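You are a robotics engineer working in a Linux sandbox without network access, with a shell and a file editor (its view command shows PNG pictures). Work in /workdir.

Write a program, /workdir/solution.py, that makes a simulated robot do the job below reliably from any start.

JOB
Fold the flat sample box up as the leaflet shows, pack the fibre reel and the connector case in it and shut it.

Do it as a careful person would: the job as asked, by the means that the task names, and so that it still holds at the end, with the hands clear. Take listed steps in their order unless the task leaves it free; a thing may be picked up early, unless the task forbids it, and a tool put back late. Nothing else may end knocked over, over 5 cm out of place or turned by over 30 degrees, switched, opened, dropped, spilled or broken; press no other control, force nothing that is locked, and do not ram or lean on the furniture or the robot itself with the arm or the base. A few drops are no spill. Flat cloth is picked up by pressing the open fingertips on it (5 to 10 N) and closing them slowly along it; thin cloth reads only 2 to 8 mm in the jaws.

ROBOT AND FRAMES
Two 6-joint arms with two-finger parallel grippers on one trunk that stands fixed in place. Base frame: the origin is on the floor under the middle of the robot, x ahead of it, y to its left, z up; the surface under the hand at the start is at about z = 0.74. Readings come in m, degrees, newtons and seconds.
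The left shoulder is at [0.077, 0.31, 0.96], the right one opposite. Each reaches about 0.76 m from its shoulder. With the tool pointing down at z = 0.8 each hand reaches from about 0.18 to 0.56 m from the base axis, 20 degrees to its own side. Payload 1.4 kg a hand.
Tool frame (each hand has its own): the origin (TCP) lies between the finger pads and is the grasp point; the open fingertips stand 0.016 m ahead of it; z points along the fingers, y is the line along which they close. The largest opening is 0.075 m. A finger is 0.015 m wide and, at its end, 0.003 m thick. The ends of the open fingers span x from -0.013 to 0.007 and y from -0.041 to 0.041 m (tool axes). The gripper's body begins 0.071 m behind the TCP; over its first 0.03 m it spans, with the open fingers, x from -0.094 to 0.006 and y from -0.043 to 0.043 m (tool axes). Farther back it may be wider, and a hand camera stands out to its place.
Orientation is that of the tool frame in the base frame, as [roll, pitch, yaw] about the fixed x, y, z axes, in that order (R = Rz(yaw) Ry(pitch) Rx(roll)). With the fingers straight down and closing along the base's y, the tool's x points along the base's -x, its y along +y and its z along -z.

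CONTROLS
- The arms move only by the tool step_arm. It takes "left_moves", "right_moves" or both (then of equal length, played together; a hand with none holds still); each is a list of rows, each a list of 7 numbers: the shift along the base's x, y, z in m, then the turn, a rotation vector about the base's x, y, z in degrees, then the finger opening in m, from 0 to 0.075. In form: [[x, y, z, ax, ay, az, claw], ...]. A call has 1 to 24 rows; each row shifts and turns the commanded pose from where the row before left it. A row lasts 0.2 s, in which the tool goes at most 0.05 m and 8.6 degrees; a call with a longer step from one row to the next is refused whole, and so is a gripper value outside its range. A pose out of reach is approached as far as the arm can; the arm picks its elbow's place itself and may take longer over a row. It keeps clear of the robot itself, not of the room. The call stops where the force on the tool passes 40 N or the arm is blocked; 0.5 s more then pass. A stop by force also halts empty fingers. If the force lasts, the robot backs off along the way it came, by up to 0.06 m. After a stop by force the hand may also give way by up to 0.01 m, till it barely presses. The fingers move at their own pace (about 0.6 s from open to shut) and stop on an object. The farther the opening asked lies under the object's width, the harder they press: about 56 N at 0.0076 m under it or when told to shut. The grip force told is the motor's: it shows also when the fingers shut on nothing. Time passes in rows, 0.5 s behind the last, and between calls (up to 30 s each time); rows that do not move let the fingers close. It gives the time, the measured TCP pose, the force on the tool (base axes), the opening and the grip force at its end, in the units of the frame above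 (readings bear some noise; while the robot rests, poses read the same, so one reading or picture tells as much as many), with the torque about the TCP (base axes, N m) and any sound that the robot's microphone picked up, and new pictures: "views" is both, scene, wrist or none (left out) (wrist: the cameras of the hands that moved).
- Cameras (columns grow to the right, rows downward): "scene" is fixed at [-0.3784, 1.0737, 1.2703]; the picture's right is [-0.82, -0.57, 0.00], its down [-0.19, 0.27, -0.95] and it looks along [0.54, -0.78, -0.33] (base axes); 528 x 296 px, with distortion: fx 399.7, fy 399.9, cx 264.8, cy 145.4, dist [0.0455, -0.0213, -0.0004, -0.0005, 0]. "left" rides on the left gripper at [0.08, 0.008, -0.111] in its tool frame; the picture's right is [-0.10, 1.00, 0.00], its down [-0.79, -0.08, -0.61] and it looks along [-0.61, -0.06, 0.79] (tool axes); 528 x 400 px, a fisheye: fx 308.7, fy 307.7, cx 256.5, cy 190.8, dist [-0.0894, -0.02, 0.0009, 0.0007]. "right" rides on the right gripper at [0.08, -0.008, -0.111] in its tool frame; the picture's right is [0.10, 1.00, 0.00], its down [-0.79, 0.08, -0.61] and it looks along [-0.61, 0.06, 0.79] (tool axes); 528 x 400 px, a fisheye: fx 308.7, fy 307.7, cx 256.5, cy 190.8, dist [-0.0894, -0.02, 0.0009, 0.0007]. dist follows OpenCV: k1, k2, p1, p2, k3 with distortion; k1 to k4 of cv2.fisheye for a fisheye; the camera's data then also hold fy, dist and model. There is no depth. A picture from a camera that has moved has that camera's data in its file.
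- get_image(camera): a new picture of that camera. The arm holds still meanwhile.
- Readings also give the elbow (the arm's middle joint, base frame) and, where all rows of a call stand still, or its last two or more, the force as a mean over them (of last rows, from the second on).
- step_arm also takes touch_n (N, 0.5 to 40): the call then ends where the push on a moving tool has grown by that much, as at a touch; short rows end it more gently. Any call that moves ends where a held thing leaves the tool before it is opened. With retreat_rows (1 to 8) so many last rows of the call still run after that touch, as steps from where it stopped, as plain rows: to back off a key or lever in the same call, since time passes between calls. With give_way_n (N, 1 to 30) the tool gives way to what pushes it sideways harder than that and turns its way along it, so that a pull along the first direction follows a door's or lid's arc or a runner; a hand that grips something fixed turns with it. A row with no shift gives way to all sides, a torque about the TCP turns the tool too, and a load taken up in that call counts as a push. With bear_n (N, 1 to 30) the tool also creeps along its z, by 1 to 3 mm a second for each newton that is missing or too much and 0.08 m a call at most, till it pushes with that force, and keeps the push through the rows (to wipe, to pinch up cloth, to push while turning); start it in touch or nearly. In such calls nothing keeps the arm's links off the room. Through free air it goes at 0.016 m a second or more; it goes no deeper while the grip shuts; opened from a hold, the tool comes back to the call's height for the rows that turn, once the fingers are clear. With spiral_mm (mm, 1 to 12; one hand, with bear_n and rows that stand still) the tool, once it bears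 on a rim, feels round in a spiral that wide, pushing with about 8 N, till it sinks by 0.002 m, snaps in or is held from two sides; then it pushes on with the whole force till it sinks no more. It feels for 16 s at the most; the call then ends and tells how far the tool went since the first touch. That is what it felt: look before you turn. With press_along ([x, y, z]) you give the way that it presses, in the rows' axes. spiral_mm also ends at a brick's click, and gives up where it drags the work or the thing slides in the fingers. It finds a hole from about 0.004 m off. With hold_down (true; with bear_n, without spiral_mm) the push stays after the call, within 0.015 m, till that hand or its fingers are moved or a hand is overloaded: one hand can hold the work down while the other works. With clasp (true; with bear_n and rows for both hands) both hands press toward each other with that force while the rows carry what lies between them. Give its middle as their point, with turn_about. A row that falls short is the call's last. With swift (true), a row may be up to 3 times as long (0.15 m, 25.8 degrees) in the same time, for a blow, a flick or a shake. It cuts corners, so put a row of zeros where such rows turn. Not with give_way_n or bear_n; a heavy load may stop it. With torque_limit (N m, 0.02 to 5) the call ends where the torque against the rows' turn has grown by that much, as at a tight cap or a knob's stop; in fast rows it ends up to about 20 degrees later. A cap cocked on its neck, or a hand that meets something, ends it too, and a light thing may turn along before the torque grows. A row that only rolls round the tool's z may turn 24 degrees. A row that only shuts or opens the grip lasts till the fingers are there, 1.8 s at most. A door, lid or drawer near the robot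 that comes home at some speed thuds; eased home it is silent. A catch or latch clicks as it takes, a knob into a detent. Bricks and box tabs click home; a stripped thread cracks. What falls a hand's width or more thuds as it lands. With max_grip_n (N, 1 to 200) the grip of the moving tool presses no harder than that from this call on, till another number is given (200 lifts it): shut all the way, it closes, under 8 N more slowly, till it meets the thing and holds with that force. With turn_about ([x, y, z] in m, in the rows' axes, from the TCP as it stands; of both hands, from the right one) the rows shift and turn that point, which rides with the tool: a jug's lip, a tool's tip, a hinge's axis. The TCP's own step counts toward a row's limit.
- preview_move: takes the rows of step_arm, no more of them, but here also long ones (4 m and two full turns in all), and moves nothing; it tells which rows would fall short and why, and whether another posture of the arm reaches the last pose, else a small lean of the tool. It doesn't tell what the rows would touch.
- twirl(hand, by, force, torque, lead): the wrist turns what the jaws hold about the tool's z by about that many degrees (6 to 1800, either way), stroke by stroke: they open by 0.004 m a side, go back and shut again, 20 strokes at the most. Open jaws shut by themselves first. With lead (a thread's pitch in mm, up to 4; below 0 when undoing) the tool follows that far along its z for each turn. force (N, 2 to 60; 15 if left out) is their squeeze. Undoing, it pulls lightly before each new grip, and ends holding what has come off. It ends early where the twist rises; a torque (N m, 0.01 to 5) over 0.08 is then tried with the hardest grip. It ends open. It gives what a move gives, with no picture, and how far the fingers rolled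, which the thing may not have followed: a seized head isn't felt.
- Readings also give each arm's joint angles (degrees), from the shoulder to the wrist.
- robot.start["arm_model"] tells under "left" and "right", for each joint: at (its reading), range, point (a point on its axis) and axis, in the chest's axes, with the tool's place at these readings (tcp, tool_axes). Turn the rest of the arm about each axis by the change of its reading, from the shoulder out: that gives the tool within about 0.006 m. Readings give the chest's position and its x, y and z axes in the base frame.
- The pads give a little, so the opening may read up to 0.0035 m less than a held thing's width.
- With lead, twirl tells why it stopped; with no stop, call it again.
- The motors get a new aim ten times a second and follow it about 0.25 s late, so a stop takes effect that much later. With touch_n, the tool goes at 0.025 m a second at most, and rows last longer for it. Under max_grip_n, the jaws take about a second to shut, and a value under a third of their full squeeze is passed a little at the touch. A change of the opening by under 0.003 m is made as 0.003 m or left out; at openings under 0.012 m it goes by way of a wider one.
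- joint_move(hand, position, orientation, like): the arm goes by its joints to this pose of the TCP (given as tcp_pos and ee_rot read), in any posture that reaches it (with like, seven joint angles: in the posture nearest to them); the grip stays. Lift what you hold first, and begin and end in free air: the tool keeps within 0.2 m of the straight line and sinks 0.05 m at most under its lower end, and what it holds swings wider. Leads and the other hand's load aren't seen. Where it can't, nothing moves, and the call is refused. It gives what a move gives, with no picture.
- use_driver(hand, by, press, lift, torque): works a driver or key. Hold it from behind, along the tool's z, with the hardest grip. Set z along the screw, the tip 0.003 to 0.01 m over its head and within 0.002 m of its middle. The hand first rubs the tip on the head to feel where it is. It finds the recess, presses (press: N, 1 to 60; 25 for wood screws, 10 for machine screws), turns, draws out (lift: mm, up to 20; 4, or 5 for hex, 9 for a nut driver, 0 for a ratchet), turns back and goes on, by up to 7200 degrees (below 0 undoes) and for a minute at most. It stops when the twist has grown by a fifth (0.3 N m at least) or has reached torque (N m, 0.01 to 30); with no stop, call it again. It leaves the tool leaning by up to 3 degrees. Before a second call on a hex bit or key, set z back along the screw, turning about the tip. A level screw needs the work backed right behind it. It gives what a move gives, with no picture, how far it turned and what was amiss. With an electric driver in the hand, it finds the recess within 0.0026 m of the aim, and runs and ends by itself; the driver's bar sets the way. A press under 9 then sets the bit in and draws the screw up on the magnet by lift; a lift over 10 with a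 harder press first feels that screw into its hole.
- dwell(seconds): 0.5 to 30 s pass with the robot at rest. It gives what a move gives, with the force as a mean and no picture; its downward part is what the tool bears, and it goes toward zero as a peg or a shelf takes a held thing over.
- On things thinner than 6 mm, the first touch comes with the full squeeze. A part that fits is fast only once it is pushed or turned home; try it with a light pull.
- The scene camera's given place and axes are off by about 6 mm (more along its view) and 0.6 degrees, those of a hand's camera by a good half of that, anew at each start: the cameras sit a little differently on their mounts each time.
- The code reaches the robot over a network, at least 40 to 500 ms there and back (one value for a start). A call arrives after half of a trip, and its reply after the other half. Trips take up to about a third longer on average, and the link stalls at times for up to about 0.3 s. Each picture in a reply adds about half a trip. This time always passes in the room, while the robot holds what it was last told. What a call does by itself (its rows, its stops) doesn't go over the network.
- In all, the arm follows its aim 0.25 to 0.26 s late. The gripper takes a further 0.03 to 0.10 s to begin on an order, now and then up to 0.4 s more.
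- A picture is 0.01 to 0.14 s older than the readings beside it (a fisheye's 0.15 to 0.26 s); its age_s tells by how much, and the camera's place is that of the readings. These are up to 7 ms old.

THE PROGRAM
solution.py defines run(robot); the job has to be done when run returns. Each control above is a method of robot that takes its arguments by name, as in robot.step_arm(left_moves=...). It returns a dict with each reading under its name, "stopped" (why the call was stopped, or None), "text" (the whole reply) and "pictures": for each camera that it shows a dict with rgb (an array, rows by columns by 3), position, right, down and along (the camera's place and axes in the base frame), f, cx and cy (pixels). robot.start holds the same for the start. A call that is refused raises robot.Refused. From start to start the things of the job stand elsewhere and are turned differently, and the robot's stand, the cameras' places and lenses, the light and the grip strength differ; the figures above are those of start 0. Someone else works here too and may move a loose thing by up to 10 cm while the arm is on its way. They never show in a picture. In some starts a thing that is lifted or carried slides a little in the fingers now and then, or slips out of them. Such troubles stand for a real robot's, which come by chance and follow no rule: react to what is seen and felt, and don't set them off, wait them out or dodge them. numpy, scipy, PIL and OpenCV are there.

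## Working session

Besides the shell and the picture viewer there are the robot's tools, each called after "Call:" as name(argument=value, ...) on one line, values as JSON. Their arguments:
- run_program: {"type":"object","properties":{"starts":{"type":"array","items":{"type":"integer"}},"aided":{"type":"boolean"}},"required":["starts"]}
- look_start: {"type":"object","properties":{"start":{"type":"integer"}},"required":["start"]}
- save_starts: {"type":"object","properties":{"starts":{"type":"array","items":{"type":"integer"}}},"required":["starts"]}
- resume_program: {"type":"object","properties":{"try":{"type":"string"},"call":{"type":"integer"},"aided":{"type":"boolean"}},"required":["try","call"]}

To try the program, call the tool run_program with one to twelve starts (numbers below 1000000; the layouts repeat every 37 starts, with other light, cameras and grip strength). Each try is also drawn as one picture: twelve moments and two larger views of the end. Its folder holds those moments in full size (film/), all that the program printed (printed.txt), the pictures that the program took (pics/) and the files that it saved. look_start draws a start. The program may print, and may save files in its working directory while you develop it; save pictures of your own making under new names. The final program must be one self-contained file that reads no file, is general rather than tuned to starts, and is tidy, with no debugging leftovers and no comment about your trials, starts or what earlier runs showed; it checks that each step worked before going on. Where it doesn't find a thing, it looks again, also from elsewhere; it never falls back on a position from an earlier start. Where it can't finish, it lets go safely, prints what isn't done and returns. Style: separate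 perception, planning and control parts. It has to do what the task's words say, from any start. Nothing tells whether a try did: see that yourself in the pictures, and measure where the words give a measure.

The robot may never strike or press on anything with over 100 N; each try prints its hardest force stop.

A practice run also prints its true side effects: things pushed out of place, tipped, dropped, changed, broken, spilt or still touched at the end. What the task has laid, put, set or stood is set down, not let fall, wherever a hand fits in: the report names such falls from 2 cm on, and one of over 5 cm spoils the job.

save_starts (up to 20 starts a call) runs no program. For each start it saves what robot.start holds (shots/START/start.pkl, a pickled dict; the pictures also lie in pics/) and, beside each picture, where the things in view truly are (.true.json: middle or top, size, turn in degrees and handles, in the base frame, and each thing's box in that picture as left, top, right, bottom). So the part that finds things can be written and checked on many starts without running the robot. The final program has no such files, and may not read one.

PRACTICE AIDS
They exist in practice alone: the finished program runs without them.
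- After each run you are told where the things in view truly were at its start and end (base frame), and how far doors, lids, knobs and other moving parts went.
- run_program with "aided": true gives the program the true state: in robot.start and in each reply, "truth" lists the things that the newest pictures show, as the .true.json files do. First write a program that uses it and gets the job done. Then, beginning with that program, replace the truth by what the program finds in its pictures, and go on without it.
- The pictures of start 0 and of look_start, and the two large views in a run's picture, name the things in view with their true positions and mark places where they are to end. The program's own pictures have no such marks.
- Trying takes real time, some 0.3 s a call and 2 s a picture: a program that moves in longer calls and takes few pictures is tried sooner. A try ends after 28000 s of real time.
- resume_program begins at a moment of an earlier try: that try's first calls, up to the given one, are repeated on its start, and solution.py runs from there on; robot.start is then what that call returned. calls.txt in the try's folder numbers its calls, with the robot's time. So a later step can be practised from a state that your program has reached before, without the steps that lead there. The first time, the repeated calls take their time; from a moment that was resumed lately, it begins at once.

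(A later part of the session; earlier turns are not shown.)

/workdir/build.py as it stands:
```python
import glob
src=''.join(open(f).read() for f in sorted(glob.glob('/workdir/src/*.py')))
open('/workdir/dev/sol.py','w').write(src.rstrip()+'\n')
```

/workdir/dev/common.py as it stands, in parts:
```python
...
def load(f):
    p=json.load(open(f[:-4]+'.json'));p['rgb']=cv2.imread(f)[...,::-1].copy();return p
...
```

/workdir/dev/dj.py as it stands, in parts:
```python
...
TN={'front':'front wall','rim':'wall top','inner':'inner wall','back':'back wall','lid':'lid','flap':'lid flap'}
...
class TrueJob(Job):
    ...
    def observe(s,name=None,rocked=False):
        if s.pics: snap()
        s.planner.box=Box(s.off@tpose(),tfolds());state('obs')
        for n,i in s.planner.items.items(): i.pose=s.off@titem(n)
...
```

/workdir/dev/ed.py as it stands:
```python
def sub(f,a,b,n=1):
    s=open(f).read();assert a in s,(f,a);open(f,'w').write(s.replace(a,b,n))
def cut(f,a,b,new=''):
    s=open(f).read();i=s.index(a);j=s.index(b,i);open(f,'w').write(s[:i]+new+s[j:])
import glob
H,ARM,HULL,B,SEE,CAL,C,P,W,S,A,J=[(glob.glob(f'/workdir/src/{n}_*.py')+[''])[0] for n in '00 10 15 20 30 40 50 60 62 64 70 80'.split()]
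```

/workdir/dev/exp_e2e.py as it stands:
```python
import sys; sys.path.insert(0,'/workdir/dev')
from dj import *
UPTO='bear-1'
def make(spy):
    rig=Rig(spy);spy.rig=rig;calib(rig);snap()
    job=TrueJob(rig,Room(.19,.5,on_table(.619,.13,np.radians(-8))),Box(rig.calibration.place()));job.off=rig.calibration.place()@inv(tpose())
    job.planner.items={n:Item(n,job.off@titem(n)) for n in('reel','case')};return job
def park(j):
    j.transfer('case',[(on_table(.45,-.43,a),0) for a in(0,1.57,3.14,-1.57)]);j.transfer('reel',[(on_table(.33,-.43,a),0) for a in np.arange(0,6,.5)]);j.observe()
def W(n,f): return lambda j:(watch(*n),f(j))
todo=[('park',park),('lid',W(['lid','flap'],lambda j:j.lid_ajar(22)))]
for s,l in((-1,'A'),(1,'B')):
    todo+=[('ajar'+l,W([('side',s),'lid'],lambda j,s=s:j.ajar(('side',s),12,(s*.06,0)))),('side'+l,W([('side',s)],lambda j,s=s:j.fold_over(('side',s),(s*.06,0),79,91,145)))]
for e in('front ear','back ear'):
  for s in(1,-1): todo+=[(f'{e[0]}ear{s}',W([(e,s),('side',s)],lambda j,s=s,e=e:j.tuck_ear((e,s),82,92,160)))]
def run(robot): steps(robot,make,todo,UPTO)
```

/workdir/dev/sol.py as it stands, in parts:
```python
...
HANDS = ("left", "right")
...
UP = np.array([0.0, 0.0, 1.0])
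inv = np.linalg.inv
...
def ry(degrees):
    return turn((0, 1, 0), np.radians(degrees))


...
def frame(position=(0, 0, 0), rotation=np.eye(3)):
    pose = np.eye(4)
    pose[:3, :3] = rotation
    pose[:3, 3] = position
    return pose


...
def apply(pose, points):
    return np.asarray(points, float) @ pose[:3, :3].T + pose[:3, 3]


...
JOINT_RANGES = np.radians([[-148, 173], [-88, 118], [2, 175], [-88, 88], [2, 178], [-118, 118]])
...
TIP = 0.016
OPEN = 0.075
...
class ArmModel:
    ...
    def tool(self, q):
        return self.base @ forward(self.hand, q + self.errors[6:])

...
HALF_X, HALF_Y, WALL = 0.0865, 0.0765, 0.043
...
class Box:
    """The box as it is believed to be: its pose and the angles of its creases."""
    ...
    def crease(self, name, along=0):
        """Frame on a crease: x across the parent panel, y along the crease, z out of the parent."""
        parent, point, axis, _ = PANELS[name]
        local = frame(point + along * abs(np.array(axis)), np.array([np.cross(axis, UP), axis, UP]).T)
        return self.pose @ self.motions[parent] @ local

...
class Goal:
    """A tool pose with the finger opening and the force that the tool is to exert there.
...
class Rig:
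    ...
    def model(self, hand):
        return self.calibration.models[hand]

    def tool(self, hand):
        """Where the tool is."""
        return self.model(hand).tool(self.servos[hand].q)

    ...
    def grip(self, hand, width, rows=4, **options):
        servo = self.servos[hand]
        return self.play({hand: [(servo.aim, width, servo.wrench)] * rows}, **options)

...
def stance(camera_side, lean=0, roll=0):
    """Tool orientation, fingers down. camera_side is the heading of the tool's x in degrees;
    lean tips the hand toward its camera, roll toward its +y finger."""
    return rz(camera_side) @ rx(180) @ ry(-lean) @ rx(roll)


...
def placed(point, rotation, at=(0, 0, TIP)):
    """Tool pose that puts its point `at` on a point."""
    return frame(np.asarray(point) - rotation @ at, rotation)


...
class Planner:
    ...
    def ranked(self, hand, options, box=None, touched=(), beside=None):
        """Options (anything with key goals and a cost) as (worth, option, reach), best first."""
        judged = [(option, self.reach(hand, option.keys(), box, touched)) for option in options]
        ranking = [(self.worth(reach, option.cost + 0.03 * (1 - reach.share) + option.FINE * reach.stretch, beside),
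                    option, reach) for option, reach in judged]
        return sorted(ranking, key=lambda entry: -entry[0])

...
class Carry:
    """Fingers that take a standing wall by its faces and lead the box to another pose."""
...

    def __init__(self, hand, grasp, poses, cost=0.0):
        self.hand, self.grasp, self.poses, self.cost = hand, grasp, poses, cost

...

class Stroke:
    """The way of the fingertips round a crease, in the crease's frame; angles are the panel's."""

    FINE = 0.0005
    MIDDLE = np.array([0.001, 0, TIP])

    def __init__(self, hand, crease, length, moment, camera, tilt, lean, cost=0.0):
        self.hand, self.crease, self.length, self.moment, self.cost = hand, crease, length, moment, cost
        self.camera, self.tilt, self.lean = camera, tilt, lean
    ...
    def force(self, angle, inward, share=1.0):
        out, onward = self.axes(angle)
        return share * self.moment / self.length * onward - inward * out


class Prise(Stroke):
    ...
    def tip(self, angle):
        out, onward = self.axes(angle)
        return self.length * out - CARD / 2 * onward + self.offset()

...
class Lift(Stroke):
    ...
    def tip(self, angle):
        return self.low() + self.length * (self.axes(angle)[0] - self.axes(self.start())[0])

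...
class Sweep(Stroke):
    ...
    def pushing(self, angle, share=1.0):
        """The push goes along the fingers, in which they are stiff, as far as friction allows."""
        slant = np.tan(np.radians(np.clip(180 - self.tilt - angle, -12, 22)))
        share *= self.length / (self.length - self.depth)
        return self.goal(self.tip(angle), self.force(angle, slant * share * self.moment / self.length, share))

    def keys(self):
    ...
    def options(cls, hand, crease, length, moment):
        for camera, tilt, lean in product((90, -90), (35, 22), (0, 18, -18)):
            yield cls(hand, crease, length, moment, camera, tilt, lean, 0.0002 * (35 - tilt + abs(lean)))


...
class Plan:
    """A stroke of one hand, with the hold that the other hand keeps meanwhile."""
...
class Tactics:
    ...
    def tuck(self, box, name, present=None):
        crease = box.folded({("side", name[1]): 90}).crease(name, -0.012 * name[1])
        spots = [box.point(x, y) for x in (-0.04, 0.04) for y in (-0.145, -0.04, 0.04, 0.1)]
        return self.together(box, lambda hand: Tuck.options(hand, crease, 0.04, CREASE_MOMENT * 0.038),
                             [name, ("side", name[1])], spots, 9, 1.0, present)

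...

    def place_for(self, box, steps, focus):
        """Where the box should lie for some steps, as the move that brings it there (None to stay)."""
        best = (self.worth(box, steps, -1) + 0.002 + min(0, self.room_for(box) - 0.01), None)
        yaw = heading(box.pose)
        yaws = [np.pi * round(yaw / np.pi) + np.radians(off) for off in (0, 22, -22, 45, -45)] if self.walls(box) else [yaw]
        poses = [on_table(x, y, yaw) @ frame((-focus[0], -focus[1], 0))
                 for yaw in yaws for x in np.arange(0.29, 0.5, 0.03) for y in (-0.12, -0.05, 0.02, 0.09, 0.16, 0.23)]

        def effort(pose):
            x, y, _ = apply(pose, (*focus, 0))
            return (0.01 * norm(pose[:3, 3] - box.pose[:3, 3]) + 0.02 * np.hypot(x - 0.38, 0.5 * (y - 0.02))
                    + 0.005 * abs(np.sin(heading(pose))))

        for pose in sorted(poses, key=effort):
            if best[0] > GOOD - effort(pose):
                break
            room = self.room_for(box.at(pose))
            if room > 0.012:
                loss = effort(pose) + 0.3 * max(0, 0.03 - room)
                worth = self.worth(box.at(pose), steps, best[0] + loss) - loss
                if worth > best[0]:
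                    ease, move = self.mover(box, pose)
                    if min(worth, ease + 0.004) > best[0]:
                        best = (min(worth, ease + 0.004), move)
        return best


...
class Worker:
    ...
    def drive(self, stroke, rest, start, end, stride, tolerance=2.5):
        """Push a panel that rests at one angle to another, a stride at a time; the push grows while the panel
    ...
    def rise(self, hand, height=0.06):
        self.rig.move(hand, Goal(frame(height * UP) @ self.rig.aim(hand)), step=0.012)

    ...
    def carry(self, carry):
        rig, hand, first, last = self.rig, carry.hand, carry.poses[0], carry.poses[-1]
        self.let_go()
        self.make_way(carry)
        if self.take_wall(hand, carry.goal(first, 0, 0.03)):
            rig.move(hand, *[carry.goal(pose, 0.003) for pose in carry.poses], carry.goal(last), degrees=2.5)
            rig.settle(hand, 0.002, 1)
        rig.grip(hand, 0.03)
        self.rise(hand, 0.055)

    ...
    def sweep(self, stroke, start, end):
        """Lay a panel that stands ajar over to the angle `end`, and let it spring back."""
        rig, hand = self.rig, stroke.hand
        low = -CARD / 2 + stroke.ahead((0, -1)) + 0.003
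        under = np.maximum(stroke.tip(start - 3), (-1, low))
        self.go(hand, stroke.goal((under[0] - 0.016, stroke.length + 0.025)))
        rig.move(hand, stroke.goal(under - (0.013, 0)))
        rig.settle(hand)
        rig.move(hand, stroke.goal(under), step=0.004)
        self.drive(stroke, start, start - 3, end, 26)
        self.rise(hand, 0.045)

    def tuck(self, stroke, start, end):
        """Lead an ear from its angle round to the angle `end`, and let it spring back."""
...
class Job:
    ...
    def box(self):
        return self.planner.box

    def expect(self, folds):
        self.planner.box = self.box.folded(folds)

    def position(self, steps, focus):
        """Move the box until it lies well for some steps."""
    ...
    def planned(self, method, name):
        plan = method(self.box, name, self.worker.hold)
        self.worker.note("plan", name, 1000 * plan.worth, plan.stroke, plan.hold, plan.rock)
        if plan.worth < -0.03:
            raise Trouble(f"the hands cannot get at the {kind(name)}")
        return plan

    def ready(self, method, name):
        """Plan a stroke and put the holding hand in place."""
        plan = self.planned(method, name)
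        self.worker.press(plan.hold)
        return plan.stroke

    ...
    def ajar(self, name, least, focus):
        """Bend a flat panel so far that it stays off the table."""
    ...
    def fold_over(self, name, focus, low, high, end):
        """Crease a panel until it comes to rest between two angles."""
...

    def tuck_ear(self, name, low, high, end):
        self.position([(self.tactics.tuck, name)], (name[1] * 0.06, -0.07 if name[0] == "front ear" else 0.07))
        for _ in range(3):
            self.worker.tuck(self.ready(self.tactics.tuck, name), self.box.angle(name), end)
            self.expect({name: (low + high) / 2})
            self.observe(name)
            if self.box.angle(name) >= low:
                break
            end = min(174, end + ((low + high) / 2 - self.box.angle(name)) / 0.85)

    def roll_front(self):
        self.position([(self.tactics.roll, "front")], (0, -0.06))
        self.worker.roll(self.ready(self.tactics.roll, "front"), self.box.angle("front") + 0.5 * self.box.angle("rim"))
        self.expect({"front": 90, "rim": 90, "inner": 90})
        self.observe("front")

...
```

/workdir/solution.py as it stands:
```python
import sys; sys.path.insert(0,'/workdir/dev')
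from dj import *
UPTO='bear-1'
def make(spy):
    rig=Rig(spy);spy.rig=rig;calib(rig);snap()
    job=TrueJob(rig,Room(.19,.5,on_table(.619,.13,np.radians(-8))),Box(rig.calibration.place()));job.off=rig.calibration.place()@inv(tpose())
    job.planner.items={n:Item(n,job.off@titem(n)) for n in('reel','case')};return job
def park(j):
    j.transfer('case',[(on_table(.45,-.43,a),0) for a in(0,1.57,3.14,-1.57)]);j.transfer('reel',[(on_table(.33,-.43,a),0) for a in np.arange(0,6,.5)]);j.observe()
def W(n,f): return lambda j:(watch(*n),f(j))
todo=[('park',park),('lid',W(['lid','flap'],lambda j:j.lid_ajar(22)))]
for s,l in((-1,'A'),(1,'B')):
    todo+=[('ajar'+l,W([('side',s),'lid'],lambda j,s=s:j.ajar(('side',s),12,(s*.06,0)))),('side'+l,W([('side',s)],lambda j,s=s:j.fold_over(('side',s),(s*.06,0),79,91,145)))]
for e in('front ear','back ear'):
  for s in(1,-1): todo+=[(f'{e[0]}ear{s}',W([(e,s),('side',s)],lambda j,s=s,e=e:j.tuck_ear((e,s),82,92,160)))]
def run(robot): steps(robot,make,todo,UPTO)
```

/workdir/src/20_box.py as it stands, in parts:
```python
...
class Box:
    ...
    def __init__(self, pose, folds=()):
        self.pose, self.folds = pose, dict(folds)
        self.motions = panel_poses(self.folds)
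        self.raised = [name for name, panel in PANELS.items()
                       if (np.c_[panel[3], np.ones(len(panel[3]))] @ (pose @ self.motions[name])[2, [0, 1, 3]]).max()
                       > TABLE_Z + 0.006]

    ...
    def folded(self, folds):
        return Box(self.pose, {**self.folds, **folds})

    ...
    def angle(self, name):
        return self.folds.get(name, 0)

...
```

Call:
resume_program(try="055_start1", call=99, aided=true)

```text
start 1: the program ran to its end; ended at 743 s after 236 calls; force stops 0; side effects: sample box inner is still touched; picture: runs/056_start1/film.png
truly, at the start (base frame, m): flat sample box middle [0.434, 0.067, 0.741], turned -3.0 degrees; fibre reel middle [0.481, -0.137, 0.753], turned -35.0 degrees; flat sample box inside top [0.435, 0.068, 0.743], turned -3.0 degrees; connector case middle [0.465, -0.249, 0.752], turned 51.0 degrees; flat sample box left side middle [0.326, 0.072, 0.741], turned to 0.0 degrees (shut 90.0, open 0.0); flat sample box left back ear middle [0.332, 0.17, 0.741], turned to 0.0 degrees (shut 90.0, open 0.0); flat sample box back wall middle [0.44, 0.165, 0.741], turned to -0.0 degrees (shut 90.0, open 0.0); flat sample box left front ear middle [0.321, -0.028, 0.741], turned to -0.0 degrees (shut 90.0, open 0.0); flat sample box left lid wing middle [0.347, 0.266, 0.741], turned to 0.0 degrees (shut 90.0, open 0.0); flat sample box front wall middle [0.429, -0.032, 0.741], turned to -0.0 degrees (shut 90.0, open 0.0); flat sample box lid middle [0.445, 0.258, 0.741], turned to 0.0 degrees (shut 90.0, open 0.0); flat sample box wall top middle [0.428, -0.056, 0.741], turned to -0.0 degrees (shut 90.0, open 0.0); flat sample box inner wall middle [0.427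, -0.081, 0.741], turned to 0.0 degrees (shut 90.0, open 0.0); flat sample box right side middle [0.542, 0.061, 0.741], turned to 0.0 degrees (shut 90.0, open 0.0); flat sample box right back ear middle [0.547, 0.158, 0.741], turned to 0.0 degrees (shut 90.0, open 0.0); flat sample box lid flap middle [0.449, 0.346, 0.741], turned to 0.0 degrees (shut 90.0, open 0.0)
truly, at the end (base frame, m): flat sample box middle [0.451, -0.064, 0.742], turned -4.0 degrees; fibre reel middle [0.34, -0.428, 0.753], turned 0.0 degrees; flat sample box inside top [0.451, -0.062, 0.743], turned -4.0 degrees; connector case middle [0.282, -0.385, 0.752], turned 0.0 degrees; flat sample box inner wall middle [0.441, -0.211, 0.741], turned to 0.1 degrees (shut 90.0, open 0.0); flat sample box wall top middle [0.442, -0.187, 0.741], turned to -0.1 degrees (shut 90.0, open 0.0); flat sample box front wall middle [0.444, -0.162, 0.742], turned to -0.0 degrees (shut 90.0, open 0.0); flat sample box left front ear middle [0.339, -0.157, 0.752], turned to -1.1 degrees (shut 90.0, open 0.0); flat sample box left back ear middle [0.352, 0.041, 0.751], turned to -1.5 degrees (shut 90.0, open 0.0); flat sample box back wall middle [0.458, 0.034, 0.742], turned to -0.0 degrees (shut 90.0, open 0.0); flat sample box left side middle [0.346, -0.056, 0.752], turned to 29.5 degrees (shut 90.0, open 0.0); flat sample box lid middle [0.464, 0.122, 0.767], turned to 21.2 degrees (shut 90.0, open 0.0); flat sample box right back ear middle [0.522, 0.005, 0.767], turned to 88.1 degrees (shut 90.0, open 0.0); flat sample box left lid wing middle [0.366, 0.132, 0.768], turned to 0.1 degrees (shut 90.0, open 0.0); flat sample box right side middle [0.541, -0.07, 0.763], turned to 79.4 degrees (shut 90.0, open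 0.0); flat sample box right lid wing middle [0.562, 0.118, 0.768], turned to 0.0 degrees (shut 90.0, open 0.0)
truly, parts that move: flat sample box left side turns from 90 (shut) to 0 (open) degrees: 0 at the start, 0 to 101.9 on the way, 29.5 at the end; flat sample box left back ear turns from 90 (shut) to 0 (open) degrees: 0 at the start, -1.9 to 0 on the way, -1.5 at the end; flat sample box back wall turns from 90 (shut) to 0 (open) degrees: -0 at the start, -2.7 to 1.9 on the way, -0 at the end; flat sample box left front ear turns from 90 (shut) to 0 (open) degrees: -0 at the start, -2.1 to -0 on the way, -1.1 at the end; flat sample box left lid wing turns from 90 (shut) to 0 (open) degrees: 0 at the start, 0 to 0.1 on the way, 0.1 at the end; flat sample box front wall turns from 90 (shut) to 0 (open) degrees: -0 at the start, -0 to 1.4 on the way, -0 at the end; flat sample box lid turns from 90 (shut) to 0 (open) degrees: 0 at the start, 0 to 26 on the way, 21.2 at the end; flat sample box wall top turns from 90 (shut) to 0 (open) degrees: -0 at the start, -0.1 to -0 on the way, -0.1 at the end
ilt 0 
CK fear1 call 214

position 16 Carry:l->[0.44 0.09],0 | 
[223] obs lid=21 flap=1 sL=58 sR=79 feR=93 beR=-2 [0.459 0.09 ] -1.0 tilt 0 
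plan ('front ear', -1) 16 Tuck:r(25,0,0)@[0.36 0.02] Hold:l@[0.41 0.19]z[-0.1 -0.2] None | 29,54,1,10=-2+30 | 98,103,6,7=-2+30 | 148,146,0,4=-2+30 | 160,159,1,5=-2+30 | 
[236] obs lid=21 flap=1 sL=30 feL=-2 sR=79 feR=93 beR=-2 [0.459 0.089] -0.7 tilt 0 
plan ('front ear', -1) 18 Tuck:r(25,0,0)@[0.36 0.02] Hold:l@[0.41 0.19]z[-0.1 -0.2] None | 27,37,3,10=-2+30 | 82,87,1,7=-2+30 | 132,132,5,4=-2+30 | 174,181,5,4=-2+30 | 
[247] obs lid=21 flap=1 sL=30 feL=-2 sR=79 feR=93 beR=-2 [0.459 0.089] -0.6 tilt 0 
plan ('front ear', -1) 18 Tuck:r(25,0,0)@[0.36 0.02] Hold:l@[0.41 0.19]z[-0.1 -0.2] None | 28,39,0,10=-2+30 | 84,88,1,7=-2+30 | 134,134,4,4=-2+30 | 174,178,4,3=-2+30 | 
[256] obs lid=21 flap=1 sL=30 feL=-2 sR=79 feR=93 beR=-2 [0.459 0.089] -0.6 tilt 0 
CK fear-1 call 256

position 14 Carry:l->[ 0.32 -0.05],0 | 
[269] obs lid=21 flap=1 sL=30 feL=-2 sR=79 feR=93 beR=-2 [ 0.336 -0.055] -0.5 tilt 0 
plan ('back ear', 1) 17 Tuck:l(-25,0,0)@[0.41 0.02] Hold:r@[ 0.28 -0.2 ]z[-0.1  0.2] None | 27,30,0,10=29+84 | 75,75,1,8=77+85 | 120,123,0,7=123+83 | 160,159,0,5=156+76 | 
[283] obs lid=21 flap=1 sL=30 feL=-1 sR=75 feR=93 beR=80 [ 0.335 -0.054] 0.0 tilt 0 
plan ('back ear', 1) 18 Tuck:l(-25,0,0)@[0.41 0.02] Hold:r@[ 0.28 -0.2 ]z[-0.1  0.2] None | 109,114,3,10=112+75 | 159,163,0,7=157+70 | 169,169,0,4=162+70 | 
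[292] obs lid=21 flap=1 sL=30 feL=-1 sR=70 feR=93 beR=88 [ 0.335 -0.054] 0.0 tilt 0 
CK bear1 call 292

position 14 Carry:r->[ 0.44 -0.05],0 | 
[303] obs lid=21 flap=1 sL=30 feL=-1 sR=80 feR=89 beR=88 [ 0.451 -0.064] -4.0 tilt 0 
plan ('back ear', -1) 17 Tuck:l(25,0,0)@[0.36 0.02] Hold:r@[ 0.39 -0.2 ]z[-0.1  0.2] None | 29,48,3,10=-2+30 | 93,101,1,7=-2+30 | 146,150,1,4=-2+30 | 160,162,0,3=-2+30 | 
[315] obs lid=21 flap=1 sL=30 feL=-1 beL=-2 sR=79 feR=89 beR=88 [ 0.451 -0.064] -4.0 tilt 0 
plan ('back ear', -1) 18 Tuck:l(25,0,0)@[0.36 0.02] Hold:r@[ 0.39 -0.2 ]z[-0.1  0.2] None | 28,44,2,10=-2+30 | 88,98,2,7=-2+30 | 142,150,1,4=-2+30 | 174,178,0,3=-2+30 | 
[325] obs lid=21 flap=1 sL=30 feL=-1 beL=-2 sR=79 feR=89 beR=88 [ 0.451 -0.064] -4.0 tilt 0 
plan ('back ear', -1) 18 Tuck:l(25,0,0)@[0.36 0.02] Hold:r@[ 0.39 -0.2 ]z[-0.1  0.2] None | 28,44,3,10=-2+30 | 88,97,0,7=-2+30 | 142,144,2,4=-2+30 | 174,178,0,3=-2+30 | 
[335] obs lid=21 flap=1 sL=30 feL=-1 beL=-2 sR=79 feR=89 beR=88 [ 0.451 -0.064] -4.0 tilt 0 
CK bear-1 call 335
```

```bash
cd /workdir; head -30 runs/056_start1/printed.txt | cut -c1-330 | grep -v '^$'; python3 dev/v.py 56 scene 0 1 2 3 n=2 w=700 crop=150,60,430,220
```

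```text
resumed 055_start1/ck_ajarA.pkl
position 18 None | 
plan ('side', -1) 16 Sweep:r(-90,35,0)@[ 0.36 -0.02] Hold:l@[0.42 0.06]z[-0.2 -0.6] None | 75,73,2,10=70 | 99,98,4,11=98 | 124,98,21,11=102 | 
[111] obs fr=1 lid=20 flap=1 sL=55 sR=1 beR=1 [0.461 0.011] -1.7 tilt 0 
plan ('side', -1) 20 Sweep:r(-90,35,0)@[ 0.36 -0.02] Hold:l@[0.42 0.06]z[-0.2 -0.6] None | 78,77,1,10=75 | 103,98,6,10=98 | 124,92,23,13=99 | 
[120] obs fr=1 lid=20 flap=1 sL=57 sR=1 beR=1 [0.46  0.011] -1.8 tilt 0 
plan ('side', -1) 20 Sweep:r(-90,35,0)@[ 0.36 -0.02] Hold:l@[0.42 0.06]z[-0.2 -0.6] None | 80,78,1,10=75 | 104,101,6,11=99 | 127,102,22,12=102 | 
[131] obs lid=20 flap=1 sL=58 sR=1 beR=1 [0.46 0.01] -1.7 tilt 0 
CK sideA call 131
position 9 Carry:l->[0.34 0.06],-45 | 
[142] obs lid=21 flap=1 sL=58 sR=1 beR=1 [0.352 0.061] -45.0 tilt 0 
plan ('side', 1) 16 Pinch:r(90,35,17)@[ 0.37 -0.02] None Hold:l@[0.42 0.21]z[-0.1 -0.2] | 
[146] obs bk=-2 lid=15 flap=1 sL=58 sR=1 beR=1 [0.352 0.06 ] -45.0 tilt 13 =1+15 | =1+15 | 23=53+15 | 23=102+19 | 
[159] obs lid=20 flap=1 sL=58 sR=52 feR=1 beR=1 [0.352 0.062] -45.4 tilt 0 
CK ajarB call 159
position 18 None | 
plan ('side', 1) 16 Sweep:r(90,35,18)@[ 0.37 -0.02] Hold:l@[0.34 0.06]z[-0.1 -0.2] None | 74,72,2,10=74 | 98,100,4,10=100 | 126,122,5,10=122 | 145,139,6,11=136 | 145,140,6,14=138 | 145,142,6,16=139 | 145,144,6,18=141 | 
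[176] obs lid=20 flap=1 sL=58 sR=79 feR=-2 beR=-2 [0.352 0.062] -45.5 tilt 0 
CK sideB call 176
position 15 Carry:l->[0.32 0.09],0 | 
[189] obs lid=21 flap=1 sL=58 sR=79 feR=-2 beR=-2 [0.34  0.084] 0.0 tilt 0 
plan ('front ear', 1) 15 Tuck:r(-25,0,-12)@[0.41 0.01] Hold:l@[0.37 0.19]z[ 0.1 -0.2] None | 26,28,3,10=31+82 | 74,81,3,9=80+79 | 126,126,1,6=123+76 | 160,158,1,6=153+68 | 
[201] obs lid=21 flap=1 sL=58 sR=68 feR=78 beR=-2 [0.34  0.084] -0.5 tilt 0 
plan ('front ear', 1) 17 Tuck:r(-25,0,-12)@[0.41 0.01] Hold:l@[0.37 0.19]z[ 0.1 -0.2] None | 107,108,0,10=104+68 | 154,156,1,8=148+61 | 171,164,0,6=156+61 | 171,165,1,10=157+61 | 171,166,0,13=159+61 | 171,171,1,16=165+61 | 
[214] obs lid=21 flap=1 sL=58 sR=63 feR=93 beR=-2 [0.34  0.083] -0.4 tilt 0 
CK fear1 call 214
4 (400, 1400, 3)
```

View /tmp/v.png

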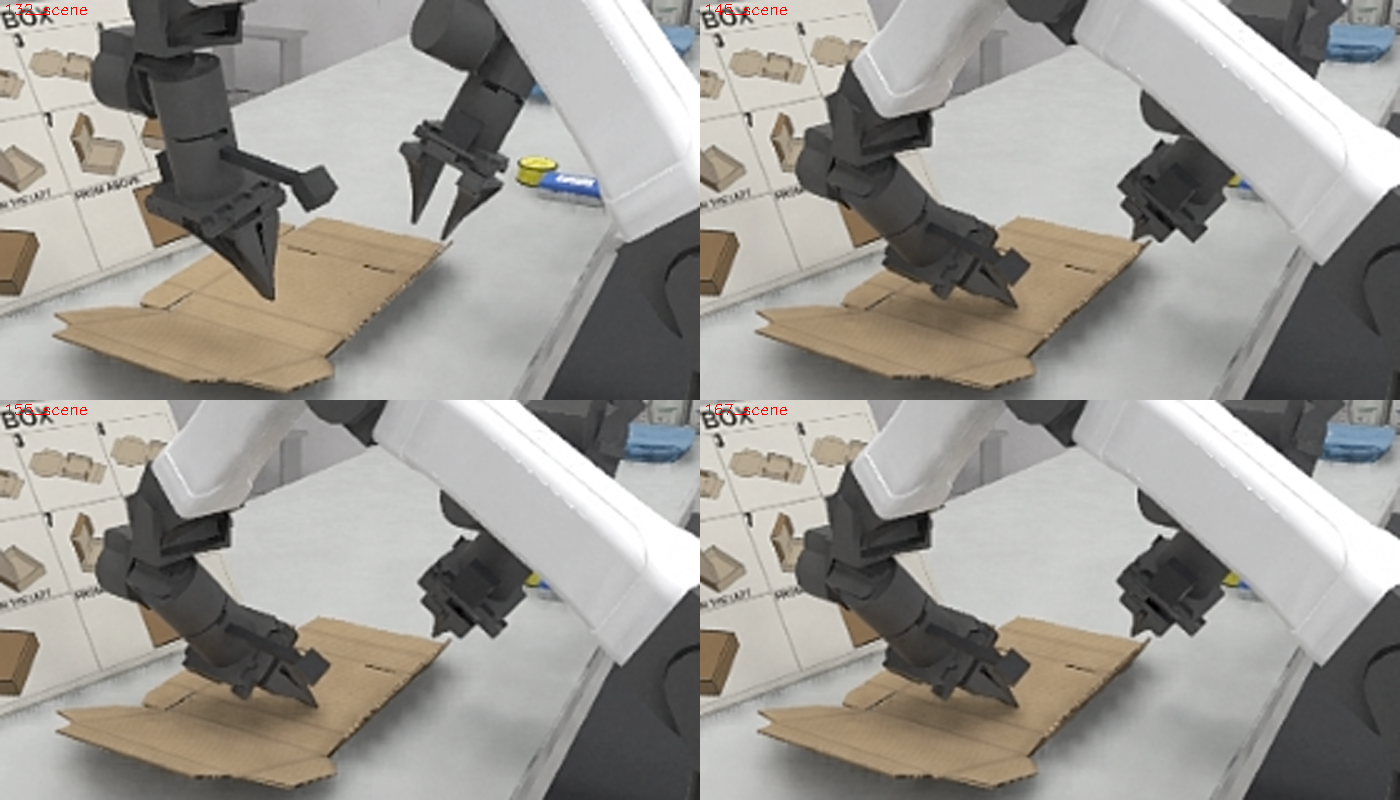

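```bash
cd /workdir; cat dev/lg.py; cat > /tmp/a.py <<'E'
import sys; sys.path.insert(0,'/workdir/dev')
from sol import *
import pickle,h
L=pickle.load(open('/workdir/runs/056_start1/log.pkl','rb'))
job=pickle.load(open('/workdir/runs/055_start1/ck_ajarA.pkl','rb'))[4]
cr=job.box.crease(('side',-1),-.04);M=job.rig.model('right')
for i,(n,name,kw,r,sv) in enumerate(L[:12]):
    if name!='step_arm' or 'right_moves' not in kw: continue
    aim=sv['right'][0];q=L[i+1][4]['right'][1]
    f=lambda q:(apply(inv(cr)@M.tool(q),(0.001,0,TIP))*1000).round(1)
    print(n,len(kw['right_moves']),f(aim),f(q),'q',np.degrees(q).round(0),'err',np.degrees(aim-q).round(1),(cr[:3,:3].T@r['right_force']).round(1))
print(np.degrees(JOINT_RANGES).T)
E
python3 /tmp/a.py
```

```text
import sys,glob,pickle
L=pickle.load(open(glob.glob(f'/workdir/runs/{int(sys.argv[1]):03d}_*')[0]+'/log.pkl','rb'));h=sys.argv[2]
for n,name,kw,r,s in L:
    if int(sys.argv[3])<=n<=int(sys.argv[4]): print(n,name,r.get('time_s'),*[r.get(h+k) for k in('_tcp_pos','_ee_rot','_force','_moment','_width','_grip_force')])
102 9 [-44.3  -0.   68. ] [-46.6   3.1  67.6] q [ 65.  28. 114.  19. 121. -29.] err [-0.3  0.1 -0.1  0.4  0.5 -0.3] [-0.1 -6.2  1.2]
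103 9 [-41.3  -0.   21.9] [-42.1  -0.4  20. ] q [ 65.  36. 116.  10. 122. -30.] err [-0.1 -0.3 -0.   0.1  0.  -0.2] [-1.3  0.2  2.5]
104 2 [-41.3  -0.   21.9] [-41.5  -0.6  22. ] q [ 65.  36. 116.  10. 122. -30.] err [-0.   0.2 -0.3  0.3 -0.1 -0.1] [ 1.1  5.4 -4.3]
105 6 [-28.3  -0.   21.9] [-27.5   1.   22. ] q [ 63.  37. 114.   9. 122. -32.] err [-0.1 -0.3  0.3 -0.  -0.4  0.1] [-3.5 -5.4  2.2]
106 5 [-13.2  -0.   31.6] [-13.5  -1.3  29. ] q [ 60.  36. 113.  11. 120. -34.] err [ 0.2 -0.3  0.  -0.   0.3 -0.3] [-3.3 -0.7 -6.2]
107 5 [ 1.5  0.  34.2] [ 1.1 -1.4 30.7] q [ 58.  37. 111.  11. 119. -36.] err [ 0.3 -0.4  0.  -0.1  0.6 -0.1] [-8.  -4.7  3.5]
108 5 [16.9 -0.  29.6] [ 0.3 -3.9 13.2] q [ 57.  39. 110.  11. 117. -37.] err [-0.7 -1.1 -0.8 -1.2  2.5 -1.3] [-10.5  -4.6   5.5]
109 9 [-32.2  -0.   17.7] [-33.1   0.2  17.4] q [ 63.  37. 115.   9. 121. -32.] err [-0.  -0.1  0.3 -0.5  0.3  0.1] [ 0.8 -0.3  2.5]
110 7 [-32.2  -0.   62.7] [-32.1   2.2  63.1] q [ 63.  30. 113.  17. 121. -31.] err [-0.1  0.   0.2  0.2  0.1 -0.1] [-0.1 -0.3 -3.6]
[[-148.  -88.    2.  -88.    2. -118.]
 [ 173.  118.  175.   88.  178.  118.]]
```

```bash
cd /workdir
cat > /tmp/e.py <<'E'
import sys; sys.path.insert(0,'/workdir/dev')
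from ed import *
sub(W,'''        """The push goes along the fingers, in which they are stiff, as far as friction allows."""
        slant = np.tan(np.radians(np.clip(180 - self.tilt - angle, -12, 22)))
        share *= self.length / (self.length - self.depth)
        return self.goal(self.tip(angle), self.force(angle, slant * share * self.moment / self.length, share))
''','''        return self.goal(self.tip(angle), self.force(angle - 6, 0, 1.08 * share * self.length / (self.length - self.depth)))
''')
sub(W,'product((90, -90), (35, 22), (0, 18, -18)):\n            yield cls(hand, crease, length, moment, camera, tilt, lean, 0.0002 * (35 - tilt + abs(lean)))',
      'product((90, -90), (22, 33, 10), (0, 18, -18)):\n            yield cls(hand, crease, length, moment, camera, tilt, lean, 0.0001 * (abs(22 - tilt) + abs(lean)))')
sub(A,'self.drive(stroke, start, start - 3, end, 26)','self.drive(stroke, start, start - 3, end, 21)')
cut(W,'    def __init__(self, hand, grasp, poses, cost=0.0):','class Stroke:','''    def __init__(self, hand, grasp, opening, poses, cost=0.0):
        self.hand, self.grasp, self.opening, self.poses, self.cost = hand, grasp, opening, poses, cost

    def goal(self, pose, height=0.0, width=0.0):
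        return Goal(frame(height * UP) @ pose @ self.grasp, width)

    def keys(self):
        return ([self.goal(self.poses[0], 0, self.opening)]
                + [self.goal(pose, 0, 0.03) for pose in self.poses[::max(1, len(self.poses) // 3)][1:] + self.poses[-1:]])

    @classmethod
    def options(cls, hand, box, wall, poses):
        opening = min(OPEN, 0.024 + 2 * WALL * abs(np.cos(np.radians(box.angle(wall)))))
        for along, camera, lean in product((0, -0.04, 0.04), (90, -90), (0, -18, 18)):
            grasp = box.crease(wall, along) @ placed((0.003 * (wall == "front"), 0, 0.02), ry(2) @ stance(camera, lean))
            yield cls(hand, inv(box.pose) @ grasp, opening, poses, 0.0002 * abs(lean) + 0.02 * abs(along))


''')
sub(A,'carry.goal(first, 0, 0.03)','carry.goal(first, 0, carry.opening)')
sub(A,'''        rig.grip(hand, 0.03)
        self.rise(hand, 0.055)''','''        rig.grip(hand, carry.opening)
        self.rise(hand, 0.055)''')
sub(S,'''    def place_for(self''','''    def square(self, box, name, present=None):
        """A grip on a wall that sets it upright."""
        ranking = [self.planner.ranked(hand, Carry.options(hand, box, name, [box.pose]), Box(box.pose))[0] for hand in HANDS]
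        return Plan(*max(ranking, key=lambda entry: entry[0])[:2])

    def place_for(self''')
sub(S,'box.folded({("side", name[1]): 90}).crease(name, -0.012 * name[1])','box.folded({("side", name[1]): 85}).crease(name, -0.012 * name[1])')
cut(J,'    def tuck_ear(self','    def roll_front','''    def square(self, name, least):
        """Set a side upright again that has been pushed outward."""
        if self.box.angle(name) < least:
            self.position([(self.tactics.square, name)], (name[1] * 0.06, 0))
            self.worker.carry(self.planned(self.tactics.square, name).stroke)
            self.expect({name: 80})
            self.observe(name)

    def tuck_ear(self, name, low, high, end):
        for _ in range(3):
            if self.box.angle(name) >= low:
                return
            self.position([(self.tactics.tuck, name)], (name[1] * 0.06, -0.07 if name[0] == "front ear" else 0.07))
            self.square(("side", name[1]), 72)
            self.worker.tuck(self.ready(self.tactics.tuck, name), self.box.angle(name), end)
            self.expect({name: (low + high) / 2})
            self.observe(name)
            end = min(174, end + 8)

''')
sub('dev/exp_e2e.py','82,92,160','70,92,163')
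sub('dev/exp_e2e.py','def run(','''todo+=[('square',lambda j:[j.square(('side',s),76) for s in(1,-1)]),('ajarF',W(['front','rim','inner'],lambda j:j.ajar('front',15,(0,-.06)))),('roll',W(['front','rim','inner'],lambda j:j.roll_front()))]
for n,f in((('wing',1),(.06,.2)),(('wing',-1),(-.06,.2)),('flap',(0,.24))):
    todo+=[(f'ajar{SHORT[TN[n]]}',W([n,'lid'],lambda j,n=n,f=f:j.ajar(n,30,f))),(f'fold{SHORT[TN[n]]}',W([n,'lid'],lambda j,n=n,f=f:j.fold_over(n,f,92,104,172)))]
def run(''')
sub('dev/exp_e2e.py',"UPTO='bear-1'","UPTO='roll'")
E
python3 /tmp/e.py && python3 build.py; cp dev/exp_e2e.py solution.py; echo "SNAP['roll']=('scene',)" >> solution.py
```

```text
(no output)
```

Call:
resume_program(try="055_start1", call=99, aided=true)

```text
start 1: the program ran to its end; ended at 830 s after 262 calls; force stops 0; side effects: sample box is still touched; sample box inner is still touched; picture: runs/057_start1/film.png
truly, at the start (base frame, m): flat sample box middle [0.434, 0.067, 0.741], turned -3.0 degrees; fibre reel middle [0.481, -0.137, 0.753], turned -35.0 degrees; flat sample box inside top [0.435, 0.068, 0.743], turned -3.0 degrees; connector case middle [0.465, -0.249, 0.752], turned 51.0 degrees; flat sample box left side middle [0.326, 0.072, 0.741], turned to 0.0 degrees (shut 90.0, open 0.0); flat sample box left back ear middle [0.332, 0.17, 0.741], turned to 0.0 degrees (shut 90.0, open 0.0); flat sample box back wall middle [0.44, 0.165, 0.741], turned to -0.0 degrees (shut 90.0, open 0.0); flat sample box left front ear middle [0.321, -0.028, 0.741], turned to -0.0 degrees (shut 90.0, open 0.0); flat sample box left lid wing middle [0.347, 0.266, 0.741], turned to 0.0 degrees (shut 90.0, open 0.0); flat sample box front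 wall middle [0.429, -0.032, 0.741], turned to -0.0 degrees (shut 90.0, open 0.0); flat sample box lid middle [0.445, 0.258, 0.741], turned to 0.0 degrees (shut 90.0, open 0.0); flat sample box wall top middle [0.428, -0.056, 0.741], turned to -0.0 degrees (shut 90.0, open 0.0); flat sample box inner wall middle [0.427, -0.081, 0.741], turned to 0.0 degrees (shut 90.0, open 0.0); flat sample box right side middle [0.542, 0.061, 0.741], turned to 0.0 degrees (shut 90.0, open 0.0); flat sample box right back ear middle [0.547, 0.158, 0.741], turned to 0.0 degrees (shut 90.0, open 0.0); flat sample box lid flap middle [0.449, 0.346, 0.741], turned to 0.0 degrees (shut 90.0, open 0.0)
truly, at the end (base frame, m): flat sample box middle [0.465, -0.049, 0.741], turned -1.0 degrees; fibre reel middle [0.34, -0.428, 0.753], turned 0.0 degrees; flat sample box inside top [0.465, -0.047, 0.743], turned -1.0 degrees; connector case middle [0.282, -0.385, 0.752], turned 0.0 degrees; flat sample box inner wall middle [0.464, -0.119, 0.805], turned to 20.7 degrees (shut 90.0, open 0.0); flat sample box wall top middle [0.464, -0.135, 0.786], turned to 36.7 degrees (shut 90.0, open 0.0); flat sample box back wall middle [0.466, 0.05, 0.741], turned to 0.0 degrees (shut 90.0, open 0.0); flat sample box front wall middle [0.464, -0.131, 0.763], turned to 75.7 degrees (shut 90.0, open 0.0); flat sample box right back ear middle [0.531, 0.022, 0.766], turned to 95.2 degrees (shut 90.0, open 0.0); flat sample box left back ear middle [0.399, 0.028, 0.767], turned to 84.4 degrees (shut 90.0, open 0.0); flat sample box left front ear middle [0.401, -0.123, 0.767], turned to 86.2 degrees (shut 90.0, open 0.0); flat sample box right front ear middle [0.527, -0.124, 0.766], turned to 87.0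 degrees (shut 90.0, open 0.0); flat sample box right side middle [0.554, -0.05, 0.763], turned to 83.1 degrees (shut 90.0, open 0.0); flat sample box left side middle [0.375, -0.048, 0.763], turned to 79.9 degrees (shut 90.0, open 0.0); flat sample box lid middle [0.467, 0.139, 0.765], turned to 19.3 degrees (shut 90.0, open 0.0); flat sample box right lid wing middle [0.565, 0.14, 0.766], turned to 0.5 degrees (shut 90.0, open 0.0)
truly, parts that move: flat sample box left side turns from 90 (shut) to 0 (open) degrees: 0 at the start, 0 to 142 on the way, 79.9 at the end; flat sample box left back ear turns from 90 (shut) to 0 (open) degrees: 0 at the start, -15.8 to 158.4 on the way, 84.4 at the end; flat sample box back wall turns from 90 (shut) to 0 (open) degrees: -0 at the start, -3.4 to 0.7 on the way, 0 at the end; flat sample box left front ear turns from 90 (shut) to 0 (open) degrees: -0 at the start, -15.8 to 156.2 on the way, 86.2 at the end; flat sample box left lid wing turns from 90 (shut) to 0 (open) degrees: 0 at the start, 0 to 0.1 on the way, 0.1 at the end; flat sample box front wall turns from 90 (shut) to 0 (open) degrees: -0 at the start, -1.4 to 93.3 on the way, 75.7 at the end; flat sample box lid turns from 90 (shut) to 0 (open) degrees: 0 at the start, 0 to 21.4 on the way, 19.3 at the end; flat sample box wall top turns from 90 (shut) to 0 (open) degrees: -0 at the start, -0.1 to 59.2 on the way, 36.7 at the end
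 17 None | 
position 17 None | 
plan ('side', 1) 15 Carry:r->[ 0.32 -0.05],-0 None None | 
[262] obs lid=21 flap=1 sL=66 feL=80 beL=-3 sR=85 feR=84 beR=18 [ 0.336 -0.053] -0.5 tilt 0 
plan ('back ear', 1) 15 Tuck:l(-25,0,-12)@[0.41 0.02] Hold:r@[ 0.28 -0.19]z[-0.1  0.2] None | 47,54,9,10=50+85 | 99,93,7,7=91+85 | 138,138,2,10=137+78 | 171,165,6,10=165+72 | 171,165,6,14=165+72 | 171,166,6,18=166+71 | 171,172,7,19=171+68 | 
[279] obs lid=21 flap=1 sL=66 feL=80 beL=-3 sR=69 feR=84 beR=96 [ 0.335 -0.053] 0.0 tilt 0 
CK bear1 call 279

position 15 Carry:r->[ 0.44 -0.05],0 | 
[289] obs lid=21 flap=1 sL=66 feL=80 beL=-3 sR=86 feR=84 beR=96 [ 0.453 -0.051] -0.1 tilt 0 
position 17 None | 
plan ('side', -1) 15 Carry:r->[ 0.44 -0.05],0 None None | 
[300] obs lid=21 flap=1 sL=80 feL=80 beL=-3 sR=85 feR=84 beR=95 [ 0.458 -0.05 ] 0.0 tilt 0 
plan ('back ear', -1) 17 Tuck:l(25,0,0)@[0.36 0.03] Hold:r@[ 0.41 -0.19]z[-0.1  0.2] None | 26,32,1,10=30+85 | 78,84,4,7=84+92 | 129,124,4,4=122+84 | 163,157,3,7=154+78 | 163,162,4,11=158+75 | 
[314] obs lid=21 flap=1 sL=74 feL=80 beL=85 sR=85 feR=84 beR=95 [ 0.458 -0.05 ] 0.0 tilt 0 
CK bear-1 call 314

position 17 None | 
plan ('side', -1) 15 Carry:r->[ 0.45 -0.05],0 None None | 
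[325] obs lid=21 flap=1 sL=80 feL=80 beL=85 sR=85 feR=84 beR=95 [ 0.459 -0.05 ] 0.1 tilt 0 
CK square call 325

position 17 None | 
plan front 15 Pinch:r(90,45,0)@[ 0.43 -0.17] Hold:l@[ 0.4  -0.03]z[ 0.1 -0.1] Hold:l@[0.41 0.11]z[-0.1 -0.2] | 
[329] obs bk=-2 lid=16 flap=1 sL=80 feL=80 beL=84 sR=85 feR=84 beR=95 [ 0.459 -0.05 ] 0.0 tilt 14 =0+-0+0 | =0+-0+0 | 23=10+14+18 | 23=68+15+19 | 
[344] obs fr=32 rim=4 in=8 lid=19 flap=1 sL=78 feL=81 beL=84 sR=84 feR=84 beR=95 [ 0.465 -0.048] -0.6 tilt 0 
CK ajarF call 344

position 20 None | 
plan front 18 Roll:r(90,14,0)@[ 0.44 -0.12] Hold:l@[0.45 0.01]z[ 0.1 -0.1] None | 
[352] roll fr=82 rim=8 in=11 lid=19 flap=1 sL=77 feL=87 beL=84 sR=83 feR=88 beR=95 [ 0.465 -0.049] -0.6 tilt 0 87,38=82+8+11 | 
[354] roll fr=93 rim=50 in=22 lid=19 flap=1 sL=79 feL=108 beL=84 sR=82 feR=121 beR=95 [ 0.465 -0.049] -0.6 tilt 0 174,38=93+50+22 | 
[356] roll fr=92 rim=56 in=33 lid=19 flap=1 sL=83 feL=109 beL=84 sR=83 feR=110 beR=95 [ 0.465 -0.049] -0.6 tilt 0 270,13=92+56+33 | 
[358] roll fr=92 rim=59 in=27 lid=19 flap=1 sL=83 feL=105 beL=84 sR=83 feR=105 beR=95 [ 0.465 -0.049] -0.6 tilt 0 0=92+59+27 | 
[361] obs fr=76 rim=37 in=21 lid=19 flap=1 sL=80 feL=86 beL=84 sR=83 feR=87 beR=95 [ 0.465 -0.049] -0.6 tilt 0 
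CK roll call 361
```

```bash
cd /workdir; head -24 runs/057_start1/printed.txt | cut -c1-260 | grep -v '^$' | grep -v '^position\|^CK'; python3 dev/v.py 57 scene -6 n=3 w=600 crop=210,60,410,190
```

```text
resumed 055_start1/ck_ajarA.pkl
plan ('side', -1) 15 Sweep:r(-90,33,0)@[ 0.36 -0.02] Hold:l@[0.42 0.06]z[-0.2 -0.6] None | 70,72,1,10=70 | 93,100,5,9=98 | 121,121,2,6=119 | 142,138,2,7=136 | 145,140,2,9=138 | 145,142,2,13=141 | 145,144,1,15=142 | 
[114] obs lid=20 flap=1 sL=79 feL=-3 beL=-3 sR=1 beR=1 [0.461 0.012] -1.7 tilt 0 
[123] obs bk=-1 lid=20 flap=1 sL=79 feL=-3 beL=-3 sR=1 beR=1 [0.35  0.059] -45.3 tilt 0 
plan ('side', 1) 17 Pinch:r(90,45,17)@[ 0.37 -0.03] None Hold:l@[0.42 0.2 ]z[-0.1 -0.2] | 
[127] obs bk=-2 lid=16 flap=1 sL=79 feL=-3 beL=-3 sR=1 beR=1 [0.35  0.061] -45.8 tilt 14 =1+16 | =1+16 | 23=43+17 | 23=102+19 | 
[139] obs bk=-1 lid=20 flap=1 sL=79 feL=-3 beL=-3 sR=52 feR=1 beR=1 [0.35  0.057] -45.8 tilt 0 
plan ('side', 1) 16 Sweep:r(90,33,18)@[ 0.37 -0.03] Hold:l@[0.37 0.09]z[ 0.1 -0.2] None | 70,69,1,10=69 | 90,93,0,10=92 | 114,120,2,9=118 | 140,138,2,7=136 | 145,140,2,8=137 | 145,142,2,11=139 | 145,144,2,12=140 | 
[154] obs lid=20 flap=1 sL=79 feL=-3 beL=-3 sR=79 feR=-1 beR=-1 [0.349 0.057] -46.1 tilt 0 
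plan ('side', 1) 17 Sweep:r(90,33,18)@[ 0.37 -0.03] Hold:l@[0.37 0.09]z[ 0.1 -0.2] None | 97,95,0,10=97 | 116,117,1,10=118 | 138,137,1,10=135 | 153,145,1,11=141 | 153,147,1,14=143 | 153,149,1,16=145 | 153,152,2,18=147 | 
[167] obs lid=20 flap=1 sL=79 feL=-3 beL=-3 sR=85 feR=-11 beR=-11 [0.349 0.057] -46.2 tilt 0 
[180] obs lid=20 flap=1 sL=79 feL=-3 beL=-3 sR=85 feR=-11 beR=-11 [0.337 0.086] -1.0 tilt 0 
plan ('front ear', 1) 15 Tuck:r(-25,0,-12)@[0.41 0.02] Hold:l@[0.29 0.19]z[-0.1 -0.2] None | 18,20,4,10=19+85 | 65,66,1,9=67+85 | 111,113,2,8=112+84 | 158,159,1,5=155+81 | 163,161,2,5=157+79 | 
6 (390, 1800, 3)
```

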